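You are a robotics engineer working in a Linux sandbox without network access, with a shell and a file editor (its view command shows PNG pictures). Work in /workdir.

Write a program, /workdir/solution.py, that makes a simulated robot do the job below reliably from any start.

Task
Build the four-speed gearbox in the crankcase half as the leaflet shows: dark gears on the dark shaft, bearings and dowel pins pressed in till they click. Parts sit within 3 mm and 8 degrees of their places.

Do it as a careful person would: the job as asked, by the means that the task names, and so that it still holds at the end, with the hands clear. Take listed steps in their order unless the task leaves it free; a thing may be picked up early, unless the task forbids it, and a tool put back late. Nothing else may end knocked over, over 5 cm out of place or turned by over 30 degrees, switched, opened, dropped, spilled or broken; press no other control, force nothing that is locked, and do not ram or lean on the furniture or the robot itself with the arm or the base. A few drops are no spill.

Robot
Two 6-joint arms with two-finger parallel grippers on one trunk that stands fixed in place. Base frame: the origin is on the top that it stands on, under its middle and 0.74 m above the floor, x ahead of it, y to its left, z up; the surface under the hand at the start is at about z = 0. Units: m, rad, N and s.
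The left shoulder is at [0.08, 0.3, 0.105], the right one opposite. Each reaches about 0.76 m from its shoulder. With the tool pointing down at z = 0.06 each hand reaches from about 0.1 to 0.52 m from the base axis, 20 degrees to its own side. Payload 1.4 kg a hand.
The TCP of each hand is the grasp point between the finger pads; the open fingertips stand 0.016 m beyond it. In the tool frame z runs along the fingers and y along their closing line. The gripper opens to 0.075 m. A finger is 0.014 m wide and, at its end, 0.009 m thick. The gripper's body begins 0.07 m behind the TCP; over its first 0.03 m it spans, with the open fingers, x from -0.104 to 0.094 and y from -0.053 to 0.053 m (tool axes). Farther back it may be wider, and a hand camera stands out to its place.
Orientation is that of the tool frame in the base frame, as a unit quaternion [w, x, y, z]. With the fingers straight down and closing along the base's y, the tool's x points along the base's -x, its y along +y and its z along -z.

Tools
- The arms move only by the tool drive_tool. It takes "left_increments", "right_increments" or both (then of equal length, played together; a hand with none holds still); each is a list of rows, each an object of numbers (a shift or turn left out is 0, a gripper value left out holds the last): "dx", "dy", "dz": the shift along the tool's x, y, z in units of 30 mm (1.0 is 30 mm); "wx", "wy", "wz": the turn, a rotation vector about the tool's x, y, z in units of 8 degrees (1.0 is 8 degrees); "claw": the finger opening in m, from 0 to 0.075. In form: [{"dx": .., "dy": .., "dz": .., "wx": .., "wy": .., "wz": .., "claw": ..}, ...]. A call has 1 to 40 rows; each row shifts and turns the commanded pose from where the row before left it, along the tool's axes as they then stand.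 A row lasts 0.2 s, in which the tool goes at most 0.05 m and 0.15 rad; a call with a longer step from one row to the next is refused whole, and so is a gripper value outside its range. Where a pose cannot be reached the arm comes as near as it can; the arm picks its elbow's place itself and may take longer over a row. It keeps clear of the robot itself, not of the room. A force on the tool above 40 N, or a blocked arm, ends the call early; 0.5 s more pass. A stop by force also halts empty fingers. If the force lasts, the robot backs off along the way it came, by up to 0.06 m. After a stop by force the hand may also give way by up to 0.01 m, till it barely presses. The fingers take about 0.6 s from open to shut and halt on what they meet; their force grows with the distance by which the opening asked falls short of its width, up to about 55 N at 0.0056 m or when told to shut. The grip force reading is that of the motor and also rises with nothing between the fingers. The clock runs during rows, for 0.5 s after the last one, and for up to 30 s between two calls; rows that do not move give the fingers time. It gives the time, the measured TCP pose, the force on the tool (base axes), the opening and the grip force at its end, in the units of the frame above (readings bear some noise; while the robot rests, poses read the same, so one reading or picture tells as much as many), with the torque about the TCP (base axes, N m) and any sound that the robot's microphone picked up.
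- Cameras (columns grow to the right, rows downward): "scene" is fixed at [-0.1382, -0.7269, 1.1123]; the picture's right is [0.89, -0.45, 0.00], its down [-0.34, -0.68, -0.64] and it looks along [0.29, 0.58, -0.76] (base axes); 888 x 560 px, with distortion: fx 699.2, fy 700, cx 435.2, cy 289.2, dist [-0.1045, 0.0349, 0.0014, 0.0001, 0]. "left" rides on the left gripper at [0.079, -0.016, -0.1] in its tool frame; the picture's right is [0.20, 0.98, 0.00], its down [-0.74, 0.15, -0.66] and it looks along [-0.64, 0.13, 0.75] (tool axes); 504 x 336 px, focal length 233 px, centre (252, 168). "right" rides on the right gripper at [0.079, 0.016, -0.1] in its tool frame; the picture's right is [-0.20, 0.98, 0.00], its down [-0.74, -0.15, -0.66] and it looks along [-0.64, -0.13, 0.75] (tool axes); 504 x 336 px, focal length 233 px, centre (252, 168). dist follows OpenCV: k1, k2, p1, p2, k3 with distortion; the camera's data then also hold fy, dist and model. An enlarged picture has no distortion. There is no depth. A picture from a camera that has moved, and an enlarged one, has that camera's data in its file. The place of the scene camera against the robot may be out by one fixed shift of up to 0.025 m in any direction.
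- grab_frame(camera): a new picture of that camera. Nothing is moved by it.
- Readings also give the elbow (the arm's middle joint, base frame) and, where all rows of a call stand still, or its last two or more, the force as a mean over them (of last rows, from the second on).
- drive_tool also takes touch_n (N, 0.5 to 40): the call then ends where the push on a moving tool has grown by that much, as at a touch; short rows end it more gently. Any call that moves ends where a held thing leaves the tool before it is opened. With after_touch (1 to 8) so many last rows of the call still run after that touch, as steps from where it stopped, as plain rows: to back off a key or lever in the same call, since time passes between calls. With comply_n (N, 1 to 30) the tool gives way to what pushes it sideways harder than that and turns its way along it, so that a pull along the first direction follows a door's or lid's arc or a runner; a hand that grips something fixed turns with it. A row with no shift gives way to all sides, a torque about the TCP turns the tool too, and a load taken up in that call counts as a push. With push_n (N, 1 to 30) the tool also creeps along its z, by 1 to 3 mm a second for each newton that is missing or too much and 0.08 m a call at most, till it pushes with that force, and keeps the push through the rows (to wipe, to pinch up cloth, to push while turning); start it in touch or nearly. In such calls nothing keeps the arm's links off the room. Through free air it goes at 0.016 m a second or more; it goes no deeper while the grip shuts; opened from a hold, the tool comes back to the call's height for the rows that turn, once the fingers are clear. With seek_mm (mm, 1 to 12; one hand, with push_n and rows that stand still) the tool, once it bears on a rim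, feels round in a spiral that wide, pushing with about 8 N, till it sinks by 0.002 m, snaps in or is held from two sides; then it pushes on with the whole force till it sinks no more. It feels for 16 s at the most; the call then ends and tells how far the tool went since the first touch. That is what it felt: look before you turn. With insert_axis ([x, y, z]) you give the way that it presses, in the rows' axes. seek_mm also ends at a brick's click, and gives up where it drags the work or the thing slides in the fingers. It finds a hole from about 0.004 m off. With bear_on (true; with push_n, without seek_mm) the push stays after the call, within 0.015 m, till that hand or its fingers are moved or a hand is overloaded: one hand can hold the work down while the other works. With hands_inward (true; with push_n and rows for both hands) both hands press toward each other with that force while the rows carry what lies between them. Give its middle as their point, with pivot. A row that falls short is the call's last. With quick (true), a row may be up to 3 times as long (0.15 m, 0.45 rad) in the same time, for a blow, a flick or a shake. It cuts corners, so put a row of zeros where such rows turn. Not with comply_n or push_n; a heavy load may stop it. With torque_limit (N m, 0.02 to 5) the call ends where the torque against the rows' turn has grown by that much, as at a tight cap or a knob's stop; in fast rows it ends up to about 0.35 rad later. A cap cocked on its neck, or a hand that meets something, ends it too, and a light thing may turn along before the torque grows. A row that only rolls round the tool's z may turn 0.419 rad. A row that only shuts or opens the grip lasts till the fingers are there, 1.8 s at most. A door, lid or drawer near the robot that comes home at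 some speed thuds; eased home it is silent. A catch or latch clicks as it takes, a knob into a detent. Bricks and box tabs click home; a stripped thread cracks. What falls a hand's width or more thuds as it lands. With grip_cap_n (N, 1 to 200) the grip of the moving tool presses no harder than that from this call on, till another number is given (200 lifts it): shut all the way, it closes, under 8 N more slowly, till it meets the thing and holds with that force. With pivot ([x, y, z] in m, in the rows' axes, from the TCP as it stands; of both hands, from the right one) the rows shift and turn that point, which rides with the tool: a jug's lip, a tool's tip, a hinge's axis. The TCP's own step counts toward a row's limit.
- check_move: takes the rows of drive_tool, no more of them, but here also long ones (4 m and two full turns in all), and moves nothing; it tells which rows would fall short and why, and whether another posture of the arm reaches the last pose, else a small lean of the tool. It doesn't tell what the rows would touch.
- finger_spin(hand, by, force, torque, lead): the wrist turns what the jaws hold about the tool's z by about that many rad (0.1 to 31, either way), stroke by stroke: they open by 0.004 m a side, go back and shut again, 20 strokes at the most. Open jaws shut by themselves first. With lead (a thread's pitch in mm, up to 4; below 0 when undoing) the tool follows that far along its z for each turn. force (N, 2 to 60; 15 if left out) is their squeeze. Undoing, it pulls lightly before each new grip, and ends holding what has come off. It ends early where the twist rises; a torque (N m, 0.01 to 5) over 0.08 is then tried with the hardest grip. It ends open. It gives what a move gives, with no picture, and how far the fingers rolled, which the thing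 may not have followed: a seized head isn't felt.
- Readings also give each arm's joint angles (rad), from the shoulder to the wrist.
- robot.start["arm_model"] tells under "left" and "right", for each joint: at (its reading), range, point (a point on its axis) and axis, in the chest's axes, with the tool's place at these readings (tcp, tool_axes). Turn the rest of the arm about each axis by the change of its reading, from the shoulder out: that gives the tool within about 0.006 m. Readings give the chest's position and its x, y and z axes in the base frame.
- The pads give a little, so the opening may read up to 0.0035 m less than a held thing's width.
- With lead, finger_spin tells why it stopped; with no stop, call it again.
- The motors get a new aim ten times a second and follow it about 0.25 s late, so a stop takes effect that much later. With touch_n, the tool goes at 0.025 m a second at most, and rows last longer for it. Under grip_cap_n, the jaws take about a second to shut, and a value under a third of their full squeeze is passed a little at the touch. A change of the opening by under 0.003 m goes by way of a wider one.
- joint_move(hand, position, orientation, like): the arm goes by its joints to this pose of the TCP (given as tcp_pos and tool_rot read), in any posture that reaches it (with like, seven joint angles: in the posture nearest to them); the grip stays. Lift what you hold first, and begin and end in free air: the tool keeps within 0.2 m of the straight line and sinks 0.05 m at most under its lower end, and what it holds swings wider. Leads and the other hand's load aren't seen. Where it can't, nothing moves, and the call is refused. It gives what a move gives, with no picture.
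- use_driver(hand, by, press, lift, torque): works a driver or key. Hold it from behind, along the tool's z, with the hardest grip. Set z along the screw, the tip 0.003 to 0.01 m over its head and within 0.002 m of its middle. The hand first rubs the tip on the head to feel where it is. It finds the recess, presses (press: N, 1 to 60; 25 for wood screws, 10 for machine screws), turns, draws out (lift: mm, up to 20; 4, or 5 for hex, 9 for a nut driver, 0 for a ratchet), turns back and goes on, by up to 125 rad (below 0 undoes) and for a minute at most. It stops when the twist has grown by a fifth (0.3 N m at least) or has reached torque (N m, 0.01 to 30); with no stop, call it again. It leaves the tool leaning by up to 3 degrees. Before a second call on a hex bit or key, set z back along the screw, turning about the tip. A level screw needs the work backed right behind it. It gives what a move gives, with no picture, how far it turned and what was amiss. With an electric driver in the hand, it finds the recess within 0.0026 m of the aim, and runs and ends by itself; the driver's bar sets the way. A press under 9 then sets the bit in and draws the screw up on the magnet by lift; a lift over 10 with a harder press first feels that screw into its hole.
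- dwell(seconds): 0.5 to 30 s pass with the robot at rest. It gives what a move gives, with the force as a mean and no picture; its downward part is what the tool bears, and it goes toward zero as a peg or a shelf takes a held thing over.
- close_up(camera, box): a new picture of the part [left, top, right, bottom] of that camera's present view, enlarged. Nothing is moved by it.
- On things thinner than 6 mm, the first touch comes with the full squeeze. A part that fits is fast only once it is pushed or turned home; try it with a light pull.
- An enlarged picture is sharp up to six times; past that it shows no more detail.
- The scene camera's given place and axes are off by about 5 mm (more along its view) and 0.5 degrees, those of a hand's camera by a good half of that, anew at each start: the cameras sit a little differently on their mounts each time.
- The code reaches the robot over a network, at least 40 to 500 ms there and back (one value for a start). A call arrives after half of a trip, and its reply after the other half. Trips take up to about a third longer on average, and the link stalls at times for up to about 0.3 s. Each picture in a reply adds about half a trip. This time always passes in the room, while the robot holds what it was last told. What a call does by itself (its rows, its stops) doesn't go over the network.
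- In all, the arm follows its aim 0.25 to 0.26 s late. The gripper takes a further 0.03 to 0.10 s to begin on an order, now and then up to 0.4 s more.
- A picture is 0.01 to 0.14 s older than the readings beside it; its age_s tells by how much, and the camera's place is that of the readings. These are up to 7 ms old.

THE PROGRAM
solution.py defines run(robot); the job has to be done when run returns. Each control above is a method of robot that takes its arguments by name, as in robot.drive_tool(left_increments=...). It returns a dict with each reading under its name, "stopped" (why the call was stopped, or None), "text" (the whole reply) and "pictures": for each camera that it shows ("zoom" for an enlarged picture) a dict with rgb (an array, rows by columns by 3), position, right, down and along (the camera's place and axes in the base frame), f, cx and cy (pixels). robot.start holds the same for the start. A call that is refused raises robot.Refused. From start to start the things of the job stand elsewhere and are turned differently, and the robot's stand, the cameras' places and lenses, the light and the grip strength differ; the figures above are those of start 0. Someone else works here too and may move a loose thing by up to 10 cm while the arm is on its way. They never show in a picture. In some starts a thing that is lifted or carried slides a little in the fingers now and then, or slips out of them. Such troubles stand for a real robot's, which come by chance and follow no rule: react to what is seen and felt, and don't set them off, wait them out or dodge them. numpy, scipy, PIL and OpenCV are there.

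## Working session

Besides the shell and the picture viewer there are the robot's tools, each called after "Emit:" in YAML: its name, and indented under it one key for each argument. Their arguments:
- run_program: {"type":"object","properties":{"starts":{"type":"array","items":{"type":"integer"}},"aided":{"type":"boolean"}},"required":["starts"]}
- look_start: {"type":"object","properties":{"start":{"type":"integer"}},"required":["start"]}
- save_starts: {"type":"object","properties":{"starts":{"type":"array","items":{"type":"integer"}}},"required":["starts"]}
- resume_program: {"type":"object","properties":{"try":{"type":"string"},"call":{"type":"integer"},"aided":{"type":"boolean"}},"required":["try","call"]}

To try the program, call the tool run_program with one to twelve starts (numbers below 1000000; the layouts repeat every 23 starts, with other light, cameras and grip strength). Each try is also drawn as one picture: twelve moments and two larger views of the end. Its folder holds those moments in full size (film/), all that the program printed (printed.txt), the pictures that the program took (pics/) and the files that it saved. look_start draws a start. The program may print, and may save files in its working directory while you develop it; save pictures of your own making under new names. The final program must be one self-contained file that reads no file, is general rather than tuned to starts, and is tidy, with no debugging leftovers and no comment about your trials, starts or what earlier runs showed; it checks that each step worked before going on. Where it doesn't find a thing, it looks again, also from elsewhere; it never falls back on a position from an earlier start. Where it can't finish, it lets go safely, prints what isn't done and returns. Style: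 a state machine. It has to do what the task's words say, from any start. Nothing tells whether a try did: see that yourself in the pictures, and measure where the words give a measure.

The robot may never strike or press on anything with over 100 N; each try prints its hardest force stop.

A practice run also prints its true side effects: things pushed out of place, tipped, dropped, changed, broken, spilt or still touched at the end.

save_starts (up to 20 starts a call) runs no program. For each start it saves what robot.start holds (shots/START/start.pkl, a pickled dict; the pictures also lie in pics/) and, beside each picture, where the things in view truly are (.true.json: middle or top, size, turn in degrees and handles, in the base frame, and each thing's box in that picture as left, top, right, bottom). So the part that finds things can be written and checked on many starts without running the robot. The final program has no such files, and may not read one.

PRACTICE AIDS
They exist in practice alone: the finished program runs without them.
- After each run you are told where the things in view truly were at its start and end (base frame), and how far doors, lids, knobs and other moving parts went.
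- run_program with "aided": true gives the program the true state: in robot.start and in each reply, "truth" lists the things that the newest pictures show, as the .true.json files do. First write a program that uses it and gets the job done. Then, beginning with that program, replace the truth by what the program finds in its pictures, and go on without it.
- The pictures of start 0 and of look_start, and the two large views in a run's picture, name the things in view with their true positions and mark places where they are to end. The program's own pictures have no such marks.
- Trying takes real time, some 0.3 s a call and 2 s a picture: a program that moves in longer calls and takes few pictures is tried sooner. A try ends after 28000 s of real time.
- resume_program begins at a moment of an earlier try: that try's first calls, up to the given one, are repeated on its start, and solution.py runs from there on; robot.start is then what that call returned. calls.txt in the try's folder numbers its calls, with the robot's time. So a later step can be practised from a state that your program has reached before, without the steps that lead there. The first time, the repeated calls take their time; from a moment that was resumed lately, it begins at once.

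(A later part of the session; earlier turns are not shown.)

```bash
cd /workdir; cat src/d_parts.py; cat dev/r124b.py; cat runs/027_start117/printed.txt | head -40
```

```text
# ---------------------------------------------------------------- the kit (sizes in mm)

def gear(teeth):
    tip = 0.75 * teeth + 1.5
    collar = [(15.2, 10)] if tip > 19 else []
    return Turned([(8.8, 14.24), (9.56, 15), (11.74, 15), (12.45, 13.9), (12.45, 10), *collar, (tip, 10), (tip, 0),
                   (9.2, 0)], teeth)


def rod(radius, top, chamfer):
    return [(0, top), (radius - chamfer, top), (radius, top - chamfer)]


def pinion(radius, hub, teeth, spigot):
    tip = 0.75 * teeth + 1.5
    return [(radius, 24), (hub, 24), (hub, 19), (tip, 19), (tip, 9), (spigot, 9), (spigot, 1)]


# Ranges of log(red / green) and log(blue / green).
TINTS = {"grey": (-0.1, 0.17, -0.3, 0.12), "orange": (0.12, 1.2, -0.9, -0.05), "red": (0.4, 2.0, -0.6, 0.15),
         "yellow": (-0.12, 0.33, -2.5, -0.4), "blue": (-1.5, -0.05, 0.15, 1.5), "bronze": (0.1, 0.9, -1.5, -0.42)}


@dataclass
class Kind:
    """A kind of part: the width and fingertip height of its grip, the circles (radius, height) that show its tint,
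    and the tint of its flank. Its weight and how it lies when it has fallen over follow from its shape. A slight part
    is too small for its size in a picture to tell its distance."""
    shape: Turned
    width: float
    grip: float
    tint: str
    marks: list
    flank: str = "grey"

    def __post_init__(self):
        self.width, self.grip = self.width * MM, self.grip * MM
        self.marks = np.vstack([circle(radius, height, np.inf)[0][::2] for radius, height in self.marks]) * MM
        self.tall, self.slight = self.shape.height > 2 * self.shape.radius, self.shape.radius < 6 * MM
        radii, lows, highs = np.array(self.shape.drums).T
        volumes = np.pi * (radii ** 2 - self.shape.profile[0, 0] ** 2) * (highs - lows)
        self.weight = min(STEEL * volumes.sum(), 3.0)
        balance, angles = np.average((lows + highs) / 2, weights=volumes), np.arange(80, 100, 0.25) * DEG
        radii, heights = self.shape.profile.T
        levels = (np.outer(np.sin(angles), radii) + np.outer(np.cos(angles), balance - heights)).max(1)
        self.lying = pose(levels.min() * UP) @ about(1, angles[np.argmin(levels)]) @ pose(-balance * UP)


def gear_kind(teeth, tint):
    return Kind(gear(teeth), 1.5 * teeth - 1, 2.5, tint, [(13.9, 10)] if teeth > 20 else [(12.45, 12)])


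STEEL = 77e3
SHANK = [(5, 35), (5, 60), (5, 85)]
KINDS = {
    "bearing": Kind(ring(7.7, 16, 9, 0.8, marks=(10.0, 13.7)), 32, 4.3, "orange", [(11.85, 9)]),
    "main shaft": Kind(Turned(rod(8.5, 96, 1.4) + pinion(8.5, 10, 14, 7.4), 14), 17, 76, "grey", SHANK),
    "counter shaft": Kind(Turned(rod(8.5, 96, 1.4) + [(8.5, 9), (7.4, 9), (7.4, 1)]), 17, 76, "grey", SHANK),
    "kick shaft": Kind(Turned(rod(7, 109, 1.3) + pinion(7, 10.4, 22, 6), 22), 14, 85, "yellow", SHANK,
                       "yellow"),
    "white bright gear": gear_kind(40, "grey"),
    "red bright gear": gear_kind(34, "red"),
    "red dark gear": gear_kind(20, "red"),
    "yellow bright gear": gear_kind(30, "yellow"),
    "yellow dark gear": gear_kind(24, "yellow"),
    "blue bright gear": gear_kind(26, "blue"),
    "blue dark gear": gear_kind(28, "blue"),
    "spacer ring": Kind(ring(8.8, 13, 10, 0.8), 26, 2.5, "grey", [(10.9, 10)]),
    "bronze bush": Kind(ring(8.8, 12, 14, 0.8), 24, 3, "bronze", [(8.8, 11), (10.4, 14), (12, 8)], "bronze"),
    "shift drum": Kind(Turned(rod(6, 81, 1.1) + [(6, 69), (15, 69), (16, 68), (16, 9), (6, 9), (6, 1)]), 32, 52,
                       "grey", [(11, 69), (10, 45)]),
    "dowel pin": Kind(Turned(rod(5, 22, 1.2) + [(5, 1.2)], spacing=1.0), 10, 13, "grey", [(2, 22)]),
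}
HOLDER_FOOT, HOLDER_PITCH = 6 * MM, 55 * MM
IN_HOLDER = ("main shaft", "counter shaft")


def stands(frame):
    return lean(frame) < 45 * DEG


@dataclass(eq=False)
class Part:
    """A part where it was last seen, and how much speaks for it. A propped part rests on more than the bench."""
    name: str
    frame: np.ndarray
    evidence: float = 0.0
    brightness: float = 0.0
    propped: bool = False

    @property
    def kind(self):
        return KINDS[self.name]

    @property
    def shape(self):
        return self.kind.shape

    @property
    def standing(self):
        return stands(self.frame)

    @property
    def tidy(self):
        return self.standing and not self.propped

    @property
    def in_holder(self):
        return self.name in IN_HOLDER and self.tidy and self.frame[2, 3] > 0

    @property
    def place(self):
        return apply(self.frame, self.shape.middle) * [1, 1, 0]

    @property
    def seat(self):
        """The part's frame, whichever way the part is spun about its axis."""
        return squared(self.frame, LEFT if self.standing else np.cross(UP, self.frame[:3, 2]))

    def resting(self, frame):
        """The pose nearest to a frame in which the part rests, at the height at which it stood."""
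        if self.propped:
            return frame
        axis, grip = frame[:3, 2], self.kind.grip * UP
        rest = pose(self.frame[2, 3] * UP) if stands(frame) else about(2, heading(axis)) @ self.kind.lying
        return pose(rest[:3, 3] + (apply(frame, grip) - apply(rest, grip)) * [1, 1, 0],
                    swing(axis, rest[:3, 2]) @ frame[:3, :3])


class Card:
    """The leaflet's card. Its frame lies on the bench under the middle of its lower edge; it leans back along x."""
    WIDTH, DEPTH, LOW, HIGH = 420, 151, 14, 270
    middle = np.array([DEPTH, 0, LOW + HIGH]) / 2 * MM
    grain, teeth = 2 * MM, 0

    def __init__(self):
        left, right = ([(0, y, self.LOW), (self.DEPTH, y, self.HIGH)] for y in (self.WIDTH / 2, -self.WIDTH / 2))
        corners = np.array([*left, *right[::-1], left[0]])
        self.outline = polyline(corners * MM, 6 * MM)
        self.hides = Convex(np.vstack([corners, corners * [1, 1, 0]])).hides

    def edges(self, eye):
        return self.outline


class Case:
    """The crankcase half. Its frame lies on the bench under the counter shaft, with y toward the main shaft."""
    FLOOR, SEAT, RIM, WALL = 26.0, 35.0, 51.0, 4.95
    CORNERS = [(-48.95, -75.85, 27), (54.4, -79.4, 27), (79.6, -1.95, 27), (69.2, 85.6, 27), (-49, 94.1, 27)]
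    HOLES = {"main": (0, 40.5, SEAT, 16.35, 20.35), "counter": (0, 0, SEAT, 16.35, 20.35),
             "kick": (0, -47, SEAT, 6.25, 13), "drum": (48, 28.3, SEAT, 6.25, 13),
             "near pin": (-30, 90.3, RIM, 5.15, 9.5), "far pin": (50.1, -67.7, RIM, 5.15, 9.5)}
    BOARD = (14.3, 7, 81.3, 110, 19)
    middle = np.array([12, 7, 43]) * MM
    grain, teeth = 1.2 * MM, 0

    def __init__(self):
        outer, inner = rounded(self.CORNERS, 0), rounded(self.CORNERS, self.WALL)
        self.hull = Convex([(x, y, z) for x, y in outer for z in (0, self.RIM - 0.8)])
        x, y, half_x, half_y, top = self.BOARD
        self.board = Convex(list(product((x - half_x, x + half_x), (y - half_y, y + half_y), (-1, top - 1))))
        self.window = Convex([(x, y, z) for x, y in inner for z in (0, 100)])
        self.collars = [(ring(bore, radius, 3, 0.9, spacing=2.5), np.array([x, y, top - 3]) * MM)
                        for x, y, top, bore, radius in self.HOLES.values()]
        self.bosses = [(post(radius, self.SEAT - 2.2), np.array([x, y, 0]) * MM)
                       for x, y, top, _, radius in self.HOLES.values() if top == self.SEAT]
        loops = [np.c_[line, np.full(len(line), self.RIM)] * MM for line in (outer, inner)]
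        points, tangents = joined([polyline(np.vstack([loop, loop[:1]]), 3 * MM) for loop in loops])
        keep = np.all([np.hypot(*(points - foot)[:, :2].T) > collar.radius for collar, foot in self.collars], 0)
        self.rim = points[keep], tangents[keep]
        self.outline = rounded(self.CORNERS, self.WALL / 2)[np.arange(35) % 7 % 3 == 0]

    def edges(self, eye):
        curves = [self.rim]
        for collar, foot in self.collars:
            points, tangents = collar.edges(eye - foot)
            keep = points[:, 2] > 1.5 * MM
            points = points + foot
            if foot[2] < self.SEAT * MM:
                keep &= self.through_window(points, eye, 0.0)
            else:
                in_wall = (self.hull.distance(points * [1, 1, 0.5]) < 0) & (self.window.distance(points) > 0)
                keep &= ~in_wall | (np.hypot(*(points - foot)[:, :2].T) < 7 * MM)
            curves.append((points[keep], tangents[keep]))
        return joined(curves)

    def through_window(self, points, eye, margin):
        share = (self.RIM * MM - points[:, 2:]) / np.maximum(eye[2] - points[:, 2:], 1e-6)
        return self.window.distance(points + np.maximum(share, 0) * (eye - points)) < -margin

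    def hides(self, points, eye, margin):
        open_to_view = self.through_window(points, eye, margin) & (points[:, 2] > (self.FLOOR - 5) * MM)
        for boss, foot in self.bosses:
            open_to_view &= ~boss.hides(points - foot, eye - foot, margin)
        return self.hull.hides(points, eye, margin) & ~open_to_view | self.board.hides(points, eye, margin)

    def spot(self, hole, height):
        return pose(np.array([*self.HOLES[hole][:2], height]) * MM)


CASE, CARD = Case(), Card()


@dataclass
class Step:
    """One part of the leaflet: the heights of its foot when home and where it first meets its hole or shaft."""
    kind: str
    hole: str
    home: float
    entry: float
    pressed: bool = False

    @property
    def threaded(self):
        return self.entry > Case.RIM

    @property
    def spot(self):
        return CASE.spot(self.hole, self.home)

    @property
    def depth(self):
        return (self.entry - self.home) * MM

    @property
    def leeway(self):
        """How far above its home the part may be let go."""
        return min(self.depth - 7 * MM, 0.03) if self.threaded else {"bearing": 8.5, "dowel pin": 3}.get(self.kind, 2) * MM


def leaflet_steps():
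    floor, top = Case.FLOOR, Case.FLOOR + 96
    steps = [Step("bearing", hole, floor, Case.SEAT, pressed=True) for hole in ("main", "counter")]
    steps += [Step(hole + " shaft", hole, floor, Case.SEAT) for hole in ("main", "counter")]
    steps += [Step("white bright gear", "counter", floor + 9, top), Step("kick shaft", "kick", floor, Case.SEAT)]
    for colour, height in (("red", 24), ("yellow", 39), ("blue", 54)):
        steps += [Step(colour + " dark gear", "main", floor + height, top),
                  Step(colour + " bright gear", "counter", floor + height, top)]
    for kind, height in (("spacer ring", 69), ("bronze bush", 79)):
        steps += [Step(kind, hole, floor + height, top) for hole in ("main", "counter")]
    steps.append(Step("shift drum", "drum", floor, Case.SEAT))
    return steps + [Step("dowel pin", hole, Case.RIM - 10, Case.RIM, pressed=True) for hole in ("near pin", "far pin")]
from st import *
run='026_start124'
class R: start=pickle.load(open('/workdir/shots/9/start.pkl','rb'))
job=Job(R());b=job.bench;b.case=pose([.36,.102,0]);b.card=b.case@pose([.185,0,0])
T={'main shaft':(.441,-.055),'counter shaft':(.442,-.11),'shift drum':(.186,-.139),'kick shaft':(.537,-.2),'white bright gear':(.306,.292),'red bright gear':(.501,.145),'red dark gear':(.147,.339),'yellow bright gear':(.104,.153),'yellow dark gear':(.242,.062),'blue bright gear':(.407,.431),'blue dark gear':(.274,.408),'spacer ring':(.476,.023),'bronze bush':(.237,-.09)}
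b.loose=[Part(n,pose([*p,0.006*(n in IN_HOLDER)]),float(sys.argv[1]) if len(sys.argv)>1 else 120) for n,p in T.items()]
b.built=[Part('bearing',b.case@job.steps.pop(0).spot)]
job.lost={'bearing':np.array([.26,.06,0])}
found={}
for first,zooms in ((182,[183,184,185,186]),(188,[189,190]),(195,[196,197,198,199]),(201,[202])):
    v=loadv(pic_of(run,first))
    fit=locate(v,CASE,b.case,Hand.CASE_SPREAD,0.04,6,starts=variants(v,CASE,b.case,4*DEG,0.05));fix=b.case@inverse(fit.frame)
    def prep(v): v.pose=fix@v.pose;v.blockers=b.fixed_blockers();return v
    v=prep(v);Z=[prep(loadv(pic_of(run,z))) for z in zooms]
    def look(points):
        m=np.mean(points,0);ok=[z for z in Z if np.abs(z.project(m)-z.size/2).max()<110]
        return ok[0] if ok else v
    mid=np.array([.27,.07,0])
    finds=detect(look,v,grid(mid-.18,mid+.18),b,['bearing'],set(job.wanted()),{'bearing'},{'bearing'})
    print(first,'case q',round(fit.quality,2),[(f.name,mm(apply(f.frame,f.shape.middle)),round(f.evidence),f.propped,round(lean(f.frame)/DEG)) for f in finds])
    keep=b.loose;job.take_stock(finds);print('   kept:',[p.name for p in b.loose if p.name in('bearing','yellow dark gear')]);b.loose=keep;found[first]=finds
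pickle.dump([(f.name,f.frame,f.evidence,f.brightness,f.propped) for k in found for f in found[k]],open('/tmp/r124.pkl','wb'))
job.take_stock(found[188]);part=job.candidates()[0]
def show(p): 
    print('plan',p.hand.name,p.part.name,'cost',round(p.cost,1),'stop',p.stop and mm(p.stop.place),'tool z',p.pick[:3,2],'closing',p.pick[:3,1],'tips',mm(apply(p.pick,TIP*UP)))
job.plan=plan_step(b,job.step,[part],job.hands[0]);show(job.plan)
print('pick cost',pick_cost(b,part),[p.name for p in in_the_way(b,part)])
c=job.clearing()
if c: show(c)
print('axis',part.frame[:3,2])
GRASP broken off, 1 parts placed: the grip is not the part's width
GRASP broken off, 1 parts placed: the grip is not the part's width
GRASP broken off, 1 parts placed: the grip is not the part's width
GRASP broken off, 1 parts placed: the grip is not the part's width
GRASP broken off, 1 parts placed: the part between the fingers is not seen
GRASP broken off, 1 parts placed: the part between the fingers is not seen
Not done: bearing (counter) is not in place.
Not done: main shaft (main) is not in place.
Not done: counter shaft (counter) is not in place.
Not done: white bright gear (counter) is not in place.
Not done: kick shaft (kick) is not in place.
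Not done: red dark gear (main) is not in place.
Not done: red bright gear (counter) is not in place.
Not done: yellow dark gear (main) is not in place.
Not done: yellow bright gear (counter) is not in place.
Not done: blue dark gear (main) is not in place.
Not done: blue bright gear (counter) is not in place.
Not done: spacer ring (main) is not in place.
Not done: spacer ring (counter) is not in place.
Not done: bronze bush (main) is not in place.
Not done: bronze bush (counter) is not in place.
Not done: shift drum (drum) is not in place.
Not done: dowel pin (near pin) is not in place.
Not done: dowel pin (far pin) is not in place.
```

```bash
cd /workdir; sed -n 1,200p runs/027_start117/calls.txt | awk '{printf "%s:%s ", $1, $4} END {print ""}'; ls runs/027_start117/pics | wc -l; cat dev/mo.py; cat dev/st.py | head -60
```

```text
1:drive_tool 2:drive_tool 3:grab_frame 4:close_up 5:grab_frame 6:close_up 7:close_up 8:close_up 9:close_up 10:close_up 11:close_up 12:close_up 13:close_up 14:close_up 15:drive_tool 16:drive_tool 17:close_up 18:close_up 19:close_up 20:close_up 21:close_up 22:close_up 23:close_up 24:close_up 25:drive_tool 26:drive_tool 27:close_up 28:close_up 29:close_up 30:close_up 31:close_up 32:close_up 33:close_up 34:close_up 35:close_up 36:close_up 37:close_up 38:drive_tool 39:drive_tool 40:drive_tool 41:grab_frame 42:close_up 43:close_up 44:drive_tool 45:close_up 46:close_up 47:close_up 48:close_up 49:drive_tool 50:grab_frame 51:close_up 52:close_up 53:drive_tool 54:close_up 55:close_up 56:drive_tool 57:grab_frame 58:close_up 59:close_up 60:drive_tool 61:grab_frame 62:drive_tool 63:grab_frame 64:close_up 65:close_up 66:drive_tool 67:close_up 68:drive_tool 69:grab_frame 70:close_up 71:close_up 72:drive_tool 73:close_up 74:drive_tool 75:grab_frame 76:close_up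 77:close_up 78:drive_tool 79:close_up 80:drive_tool 81:drive_tool 82:grab_frame 83:close_up 84:close_up 85:drive_tool 86:close_up 87:drive_tool 88:drive_tool 89:grab_frame 90:close_up 91:close_up 92:drive_tool 93:close_up 94:drive_tool 95:grab_frame 96:close_up 97:close_up 98:drive_tool 99:close_up 100:close_up 101:drive_tool 102:grab_frame 103:close_up 104:close_up 105:drive_tool 106:close_up 107:close_up 108:close_up 109:drive_tool 110:grab_frame 111:close_up 112:close_up 113:drive_tool 114:close_up 115:close_up 116:drive_tool 117:grab_frame 118:close_up 119:close_up 120:drive_tool 121:close_up 122:close_up 123:drive_tool 124:grab_frame 125:close_up 126:close_up 127:drive_tool 128:close_up 129:close_up 130:drive_tool 131:grab_frame 132:close_up 133:close_up 134:drive_tool 135:close_up 136:drive_tool 137:grab_frame 138:close_up 139:close_up 140:drive_tool 141:close_up 142:drive_tool 143:grab_frame 144:close_up 145:close_up 146:drive_tool 147:close_up 148:close_up 149:drive_tool 150:grab_frame 151:close_up 152:close_up 153:drive_tool 154:close_up 155:drive_tool 156:grab_frame 157:close_up 158:close_up 159:drive_tool 160:close_up 161:drive_tool 162:grab_frame 163:close_up 164:close_up 165:drive_tool 166:close_up 167:drive_tool 168:grab_frame 169:close_up 170:close_up 171:drive_tool 172:close_up 173:drive_tool 174:grab_frame 175:close_up 176:close_up 177:drive_tool 178:close_up 179:drive_tool 180:grab_frame 181:close_up 182:close_up 183:drive_tool 184:close_up 185:drive_tool 186:grab_frame 187:close_up 188:close_up 189:drive_tool 190:close_up 191:drive_tool 192:grab_frame 193:close_up 194:close_up 195:drive_tool 196:close_up 197:drive_tool 198:grab_frame 199:close_up 200:close_up 
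646
from st import *
from PIL import Image, ImageDraw
run=sys.argv[1];R=[tuple(map(int,a.split('-'))) for a in sys.argv[2:]]
calls=[l.split() for l in open(f'/workdir/runs/{run}/calls.txt') if l.strip()]
C=[int(c[0]) for c in calls if c[-1] in('close_up','grab_frame') and any(a<=int(c[0])<=b for a,b in R)]
out=Image.new('RGB',(1512,168*((len(C)+5)//6)))
for k,c in enumerate(C):
    out.paste(Image.open(pic_of(run,c)+'.png').resize((252,168)),(k%6*252,k//6*168));ImageDraw.Draw(out).text((k%6*252+4,k//6*168+10),str(c),fill='yellow')
out.save('/tmp/mo.png');print(out.size)
from common import *
def load_state(run,n,start=None):
    st=int(run.split('start')[1])%23 if start is None else start
    class R: start=pickle.load(open(f'/workdir/shots/{st if st<12 else 0}/start.pkl','rb'))
    job=Job(R());d=pickle.load(open(f'/workdir/runs/{run}/state{n:02d}.pkl','rb'))
    for a,s in zip(job.hands,d['arms']):
        c=a.calibration;c.values,c.covariance,c.learnt_at,a.mount=s['values'],s['covariance'],s['learnt_at'],s['mount']
    b=job.bench;b.case,b.card,b.holder=d['case'],d['card'],d['holder'];b.loose=[Part(*p) for p in d['loose']];b.built=[Part(*p) for p in d['built']]
    job.steps=job.steps[n:];job.lookout.whole.pose=d['scene'];return job

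def pic_of(run,call):
    calls=[l.split() for l in open(f'/workdir/runs/{run}/calls.txt') if l.strip()]
    shots=[int(c[0]) for c in calls if c[-1] in('close_up','grab_frame')]
    files=sorted((f[:-4] for f in glob.glob(f'/workdir/runs/{run}/pics/*.png') if not f.split('/')[-1].startswith('000')),key=lambda f:int(f.split('/')[-1].split('_')[0]))
    return files[shots.index(call)]
def hand_view(job,run,call,arm,opening=None):
    """the view of that call, in the bench frame by the state's calibration"""
    v=loadv(pic_of(run,call));a=next(x for x in job.hands if x.name==arm);job.hand=a
    d=pickle.load(open(f'/workdir/runs/{run}/state00.pkl','rb'))['arms'][job.hands.index(a)]
    a.joints=solve(a.side,v.pose@inverse(d['stated']));v.pose=a.tool@a.mount
    if opening is not None: a.opening=opening;v.blockers=[(Fingers(opening),a.tool)]
    return v
def arm_at(run,call):
    return [r[1] for r in pickle.load(open(f'/workdir/runs/{run}/rec.pkl','rb')) if r[0]<=call][-1]
def state_after(run,call):
    ns=[(int(f[-6:-4]),pickle.load(open(f,'rb'))['call']) for f in sorted(glob.glob(f'/workdir/runs/{run}/state*.pkl'))]
    return next((n for n,c in ns if c>=call),ns[-1][0])
```

```bash
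cd /workdir; sed -n 1,120p src/f_planner.py; sed -n '200,2000p' runs/027_start117/calls.txt | awk '{printf "%s:%s ", $1, substr($4,1,2)} END {print ""}'
```

```text
# ---------------------------------------------------------------- room to move

def column(frame, top, radius=0.0, half=(0.0, 0.0), slope=0.0):
    """An obstacle that rises from the bench: a rounded box in plan, whose top may slope along its x."""
    return [*frame[:2, 3], heading(frame[:2, 0]), *half, radius, top, slope]


def gaps(columns, balls):
    """How far each ball (x, y, z, radius) is beside and above each column."""
    x, y, yaw, half_u, half_v, radius, top, slope = columns.T.astype(np.float32)
    balls = balls.astype(np.float32)[..., None]
    dx, dy = balls[..., 0, :] - x, balls[..., 1, :] - y
    u, v = dx * np.cos(yaw) + dy * np.sin(yaw), dy * np.cos(yaw) - dx * np.sin(yaw)
    beside = np.hypot(np.maximum(np.abs(u) - half_u, 0), np.maximum(np.abs(v) - half_v, 0)) - radius
    above = balls[..., 2, :] - top - slope * np.clip(u, -half_u, half_u)
    return beside - balls[..., 3, :], above - balls[..., 3, :]


def clearances(columns, beside, above):
    """The distance from each column to the nearest ball."""
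    above = above / np.hypot(1, columns[:, 7]).astype(np.float32)
    return np.where(above > 0, np.hypot(np.maximum(beside, 0), above), np.maximum(beside, above)).min(-2)


@cache
def hand_balls(side, opening):
    """Balls that cover the fingers, the gripper's body and its camera, in the tool frame."""
    half, balls = opening / 2 / MM, []
    for z in (TIP / MM, 9, 2, -5, -12, -20, -28, -36, -45, -53):
        back, thick = (np.interp(z, [-61, TIP / MM], ends) for ends in ([-104, TIP_BACK / MM], [25, 7]))
        balls += [(x, sign * (half + y), z, 0) for x in np.linspace(back, 5, int((5 - back) / 11) + 2)
                  for y in (0, thick) for sign in (-1, 1)]
    wide = max(49, half + 21)
    balls += [(x, y, -66, 5) for x in np.linspace(-99, 5, 11) for y in np.linspace(-wide, wide, 11)]
    balls += [(x, y, -85, 10) for x in (-94, -47, 0) for y in (-43, 0, 43)]
    balls += [(-44, 0, z, 32) for z in (-110, -140)] + [(-44, 0, -175, 45), (79, -16 * side, -111, 17)]
    balls += [(x, -x * side / 5, -117, 6) for x in (0, 15, 30, 45, 58)]
    return np.array(balls) * MM


def self_room(side, joints, balls):
    """How much nearer to the bases and to its own upper arm the robot would let a hand come in these postures."""
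    upper, _, _, tool = links(side, joints)
    points = apply(tool, balls[:, :3])
    bases = np.maximum(np.abs(np.abs(points) - shoulder(1) * [1, 1, 0]) - [0.037, 0.105, 0.058], 0)
    beside = apply(inverse(upper), points)
    beside[..., 2] -= np.clip(beside[..., 2], 0, UPPER_ARM)
    return (np.minimum(np.linalg.norm(bases, axis=-1) - 0.005, np.linalg.norm(beside, axis=-1) - 0.047) - balls[:, 3]).min(-1)


def part_balls(shape, frame):
    balls = []
    for radius, low, high in shape.drums:
        if high - low > 3 * radius:
            balls += [(0, 0, z, radius) for z in np.linspace(low + radius, high - radius, 6)]
        else:
            balls += [(*point, 0) for z in (low, high) for point in circle(radius, z, np.inf)[0]]
    return moved_balls(frame, np.array(balls))


def moved_balls(frames, balls):
    centres = apply(frames, balls[:, :3])
    return np.concatenate([centres, np.broadcast_to(balls[:, 3:], centres[..., :1].shape)], -1)


class Bench:
    """What is known to be on the bench."""

    def __init__(self):
        self.case = self.card = self.holder = None
        self.arms, self.loose, self.built = [], [], []

    @property
    def charted(self):
        """Whether it is known where all the long parts are."""
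        known = [part.name for part in self.loose + self.built + [arm.part for arm in self.arms if arm.part]]
        return all(name in known for name, kind in KINDS.items() if kind.shape.height > 0.03)

    @contextmanager
    def changed(self, gone, steps=()):
        """For a while, the bench is as it would be with some loose parts gone and some steps done."""
        loose, built = self.loose, self.built
        self.loose = [part for part in loose if part not in gone]
        self.built = built + [Part(step.kind, self.case @ step.spot) for step in steps]
        yield
        self.loose, self.built = loose, built

    def columns(self, *without):
        """All obstacles, the bench itself first and then the robot's trunk and bases. What topples easily gets a berth."""
        columns = [column(np.eye(4), 0, 5.0), column(np.eye(4), 1.0, 0.055)]
        for arm in self.arms:
            columns += [column(arm.foot, 0.2, 0.04), column(arm.foot, 0.004, 0.01, (0.014, 0.08))]
        if self.case is None:
            return np.array(columns)
        x, y, half_x, half_y, top = np.array(Case.BOARD) * MM
        columns.append(column(self.case @ pose([x, y, 0]), top, 2 * MM, (half_x - 2 * MM, half_y - 2 * MM)))
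        columns.append(column(self.case @ pose([0.012, 0.007, 0]), Case.FLOOR * MM, 0.02, (0.04, 0.064)))
        for start, end in zip(CASE.outline * MM, np.roll(CASE.outline, 1, 0) * MM):
            wall = self.case @ pose([*(start + end) / 2, 0]) @ about(2, heading(end - start))
            columns.append(column(wall, Case.RIM * MM, 3 * MM, (np.linalg.norm(end - start) / 2, 0)))
        for hole, (_, _, top, _, radius) in Case.HOLES.items():
            columns.append(column(self.case @ CASE.spot(hole, 0), top * MM, radius * MM))
        columns.append(column(self.card @ pose(CARD.middle), CARD.middle[2] + 0.01, 5 * MM,
                              (Card.DEPTH / 2 * MM, Card.WIDTH / 2 * MM), (Card.HIGH - Card.LOW) / Card.DEPTH))
        columns.append(column(self.card @ pose([Card.DEPTH * MM + 0.22, 0, 0]), 2.0, 0.2, (0, 2.0)))
        if self.holder is not None:
            columns.append(column(self.holder, 0.015, 2 * MM, (0.11, 0.045)))
        for part in self.loose + self.built:
            berth = 6 * MM * (part in self.loose and part.tidy and part.shape.height > 0.05 and not part.in_holder)
            for radius, low, high in [] if part in without else part.shape.drums:
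                ends = apply(part.frame, [low * UP, high * UP])
                run = ends[1] - ends[0]
                columns.append(column(pose(ends.mean(0)) @ about(2, heading(run)),
                                      ends[:, 2].max() + radius * np.sin(lean(part.frame)) + berth, radius + berth,
                                      (np.hypot(*run[:2]) / 2, 0)))
        return np.array(columns)

    def room(self, places, without=None):
        """How far each of these places is from the nearest obstacle."""
        return gaps(self.columns(without)[1:], np.c_[places, np.zeros(len(places))])[0].min(1)
200:cl 201:dr 202:cl 203:dr 204:gr 205:cl 206:cl 207:dr 208:cl 209:dr 210:gr 211:cl 212:cl 213:dr 214:cl 215:dr 216:gr 217:cl 218:cl 219:dr 220:cl 221:cl 222:dr 223:gr 224:cl 225:cl 226:dr 227:cl 228:dr 229:gr 230:cl 231:cl 232:dr 233:cl 234:dr 235:gr 236:cl 237:cl 238:dr 239:cl 240:dr 241:gr 242:cl 243:cl 244:dr 245:cl 246:dr 247:gr 248:cl 249:cl 250:dr 251:cl 252:dr 253:gr 254:cl 255:cl 256:dr 257:cl 258:dr 259:gr 260:cl 261:cl 262:dr 263:cl 264:dr 265:gr 266:cl 267:cl 268:dr 269:cl 270:dr 271:gr 272:cl 273:cl 274:dr 275:cl 276:dr 277:gr 278:cl 279:cl 280:jo 281:dr 282:cl 283:dr 284:cl 285:cl 286:dr 287:cl 288:cl 289:dr 290:cl 291:cl 292:cl 293:dr 294:dr 295:cl 296:cl 297:cl 298:cl 299:cl 300:cl 301:dr 302:dr 303:cl 304:cl 305:cl 306:cl 307:cl 308:cl 309:dr 310:dr 311:cl 312:cl 313:cl 314:cl 315:cl 316:cl 317:dr 318:dr 319:jo 320:dr 321:cl 322:dr 323:cl 324:cl 325:dr 326:cl 327:cl 328:dr 329:cl 330:cl 331:dr 332:dr 333:cl 334:cl 335:cl 336:cl 337:cl 338:cl 339:dr 340:dr 341:cl 342:cl 343:cl 344:cl 345:cl 346:cl 347:dr 348:dr 349:cl 350:cl 351:cl 352:cl 353:cl 354:cl 355:dr 356:dr 357:dr 358:gr 359:jo 360:dr 361:cl 362:jo 363:dr 364:cl 365:ch 366:dr 367:dr 368:dr 369:dr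 370:cl 371:dr 372:dr 373:dr 374:cl 375:dr 376:cl 377:cl 378:dr 379:dr 380:cl 381:dr 382:dr 383:dr 384:dr 385:dr 386:cl 387:dr 388:dr 389:dr 390:dr 391:dr 392:dr 393:dr 394:dr 395:cl 396:cl 397:jo 398:dr 399:cl 400:dr 401:gr 402:cl 403:cl 404:cl 405:dr 406:cl 407:cl 408:cl 409:dr 410:cl 411:cl 412:cl 413:dr 414:cl 415:cl 416:cl 417:cl 418:cl 419:dr 420:cl 421:cl 422:cl 423:cl 424:cl 425:dr 426:cl 427:cl 428:jo 429:dr 430:cl 431:cl 432:ch 433:dr 434:dr 435:cl 436:cl 437:dr 438:dr 439:dr 440:dr 441:dr 442:dr 443:dr 444:dr 445:dr 446:dr 447:dr 448:jo 449:jo 450:dr 451:cl 452:cl 453:ch 454:dr 455:dr 456:cl 457:cl 458:dr 459:dr 460:dr 461:dr 462:dr 463:dr 464:dr 465:jo 466:jo 467:dr 468:cl 469:cl 470:ch 471:dr 472:dr 473:gr 474:cl 475:dr 476:dr 477:dr 478:dr 479:dr 480:dr 481:jo 482:jo 483:dr 484:gr 485:cl 486:ch 487:dr 488:dr 489:gr 490:cl 491:dr 492:dr 493:dr 494:dr 495:dr 496:dr 497:jo 498:jo 499:dr 500:gr 501:cl 502:ch 503:dr 504:dr 505:gr 506:cl 507:dr 508:dr 509:dr 510:jo 511:dr 512:cl 513:cl 514:cl 515:dr 516:cl 517:cl 518:cl 519:cl 520:dr 521:cl 522:cl 523:dr 524:cl 525:cl 526:cl 527:dr 528:cl 529:cl 530:dr 531:cl 532:cl 533:cl 534:jo 535:dr 536:cl 537:cl 538:ch 539:dr 540:dr 541:cl 542:cl 543:dr 544:dr 545:dr 546:jo 547:dr 
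```

```bash
cd /workdir; sed -n 120,160p src/f_planner.py; cd dev; python3 mo.py 027_start117 395-475
```

```text
        return gaps(self.columns(without)[1:], np.c_[places, np.zeros(len(places))])[0].min(1)

    def support(self, places, radius):
        """The height of what a thing of this radius would come to rest on at each of these places."""
        beside, above = gaps(self.columns(), np.c_[places * [1, 1, 0], np.full(len(places), radius)])
        return np.where(beside < 0, -above - radius, 0).max(1)

    def gaps_round(self, part):
        """The low obstacles, and how far a part's outline and its core are beside and above them."""
        balls = np.vstack([part_balls(part.shape, part.frame), [*apply(part.frame, part.shape.middle), 8 * MM]])
        columns = self.columns(*(other for other in self.loose if other.name == part.name))
        columns = columns[columns[:, 6] < 0.19]
        return columns, *gaps(columns, balls)

    def bears(self, part):
        """Whether a part could rest where it seems to be: neither inside of something nor in the air."""
        if part.in_holder:
            return self.holder is None or np.linalg.norm(part.place - self.holder[:3, 3]) < 0.1
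        return abs(clearances(*self.gaps_round(part)).min()) < 8 * MM

    def props(self, part):
        return not part.in_holder and bool(self.gaps_round(part)[1][:, 1:].min() < MM)

    def fixed_blockers(self):
        return [(CASE, self.case), (CARD, self.card)] + [(part.shape, part.frame) for part in self.built]

    def blockers(self, without=None):
        return [(CASE, self.case)] + [(part.shape, part.frame) for part in self.loose + self.built if part is not without]


def near(columns, points, distance):
    beside, _ = gaps(columns, np.c_[points, np.zeros(len(points))])
    return columns[beside.min(0) < distance]


def clearance(bench, frames, balls, without=None):
    """For each of these tool frames, the distance from the balls to the nearest obstacle."""
    columns = near(bench.columns(without), frames[:, :3, 3], 0.17)
    return np.array([clearances(columns, *gaps(columns, moved_balls(frame, balls))).min() for frame in frames])


(1512, 1176)
```

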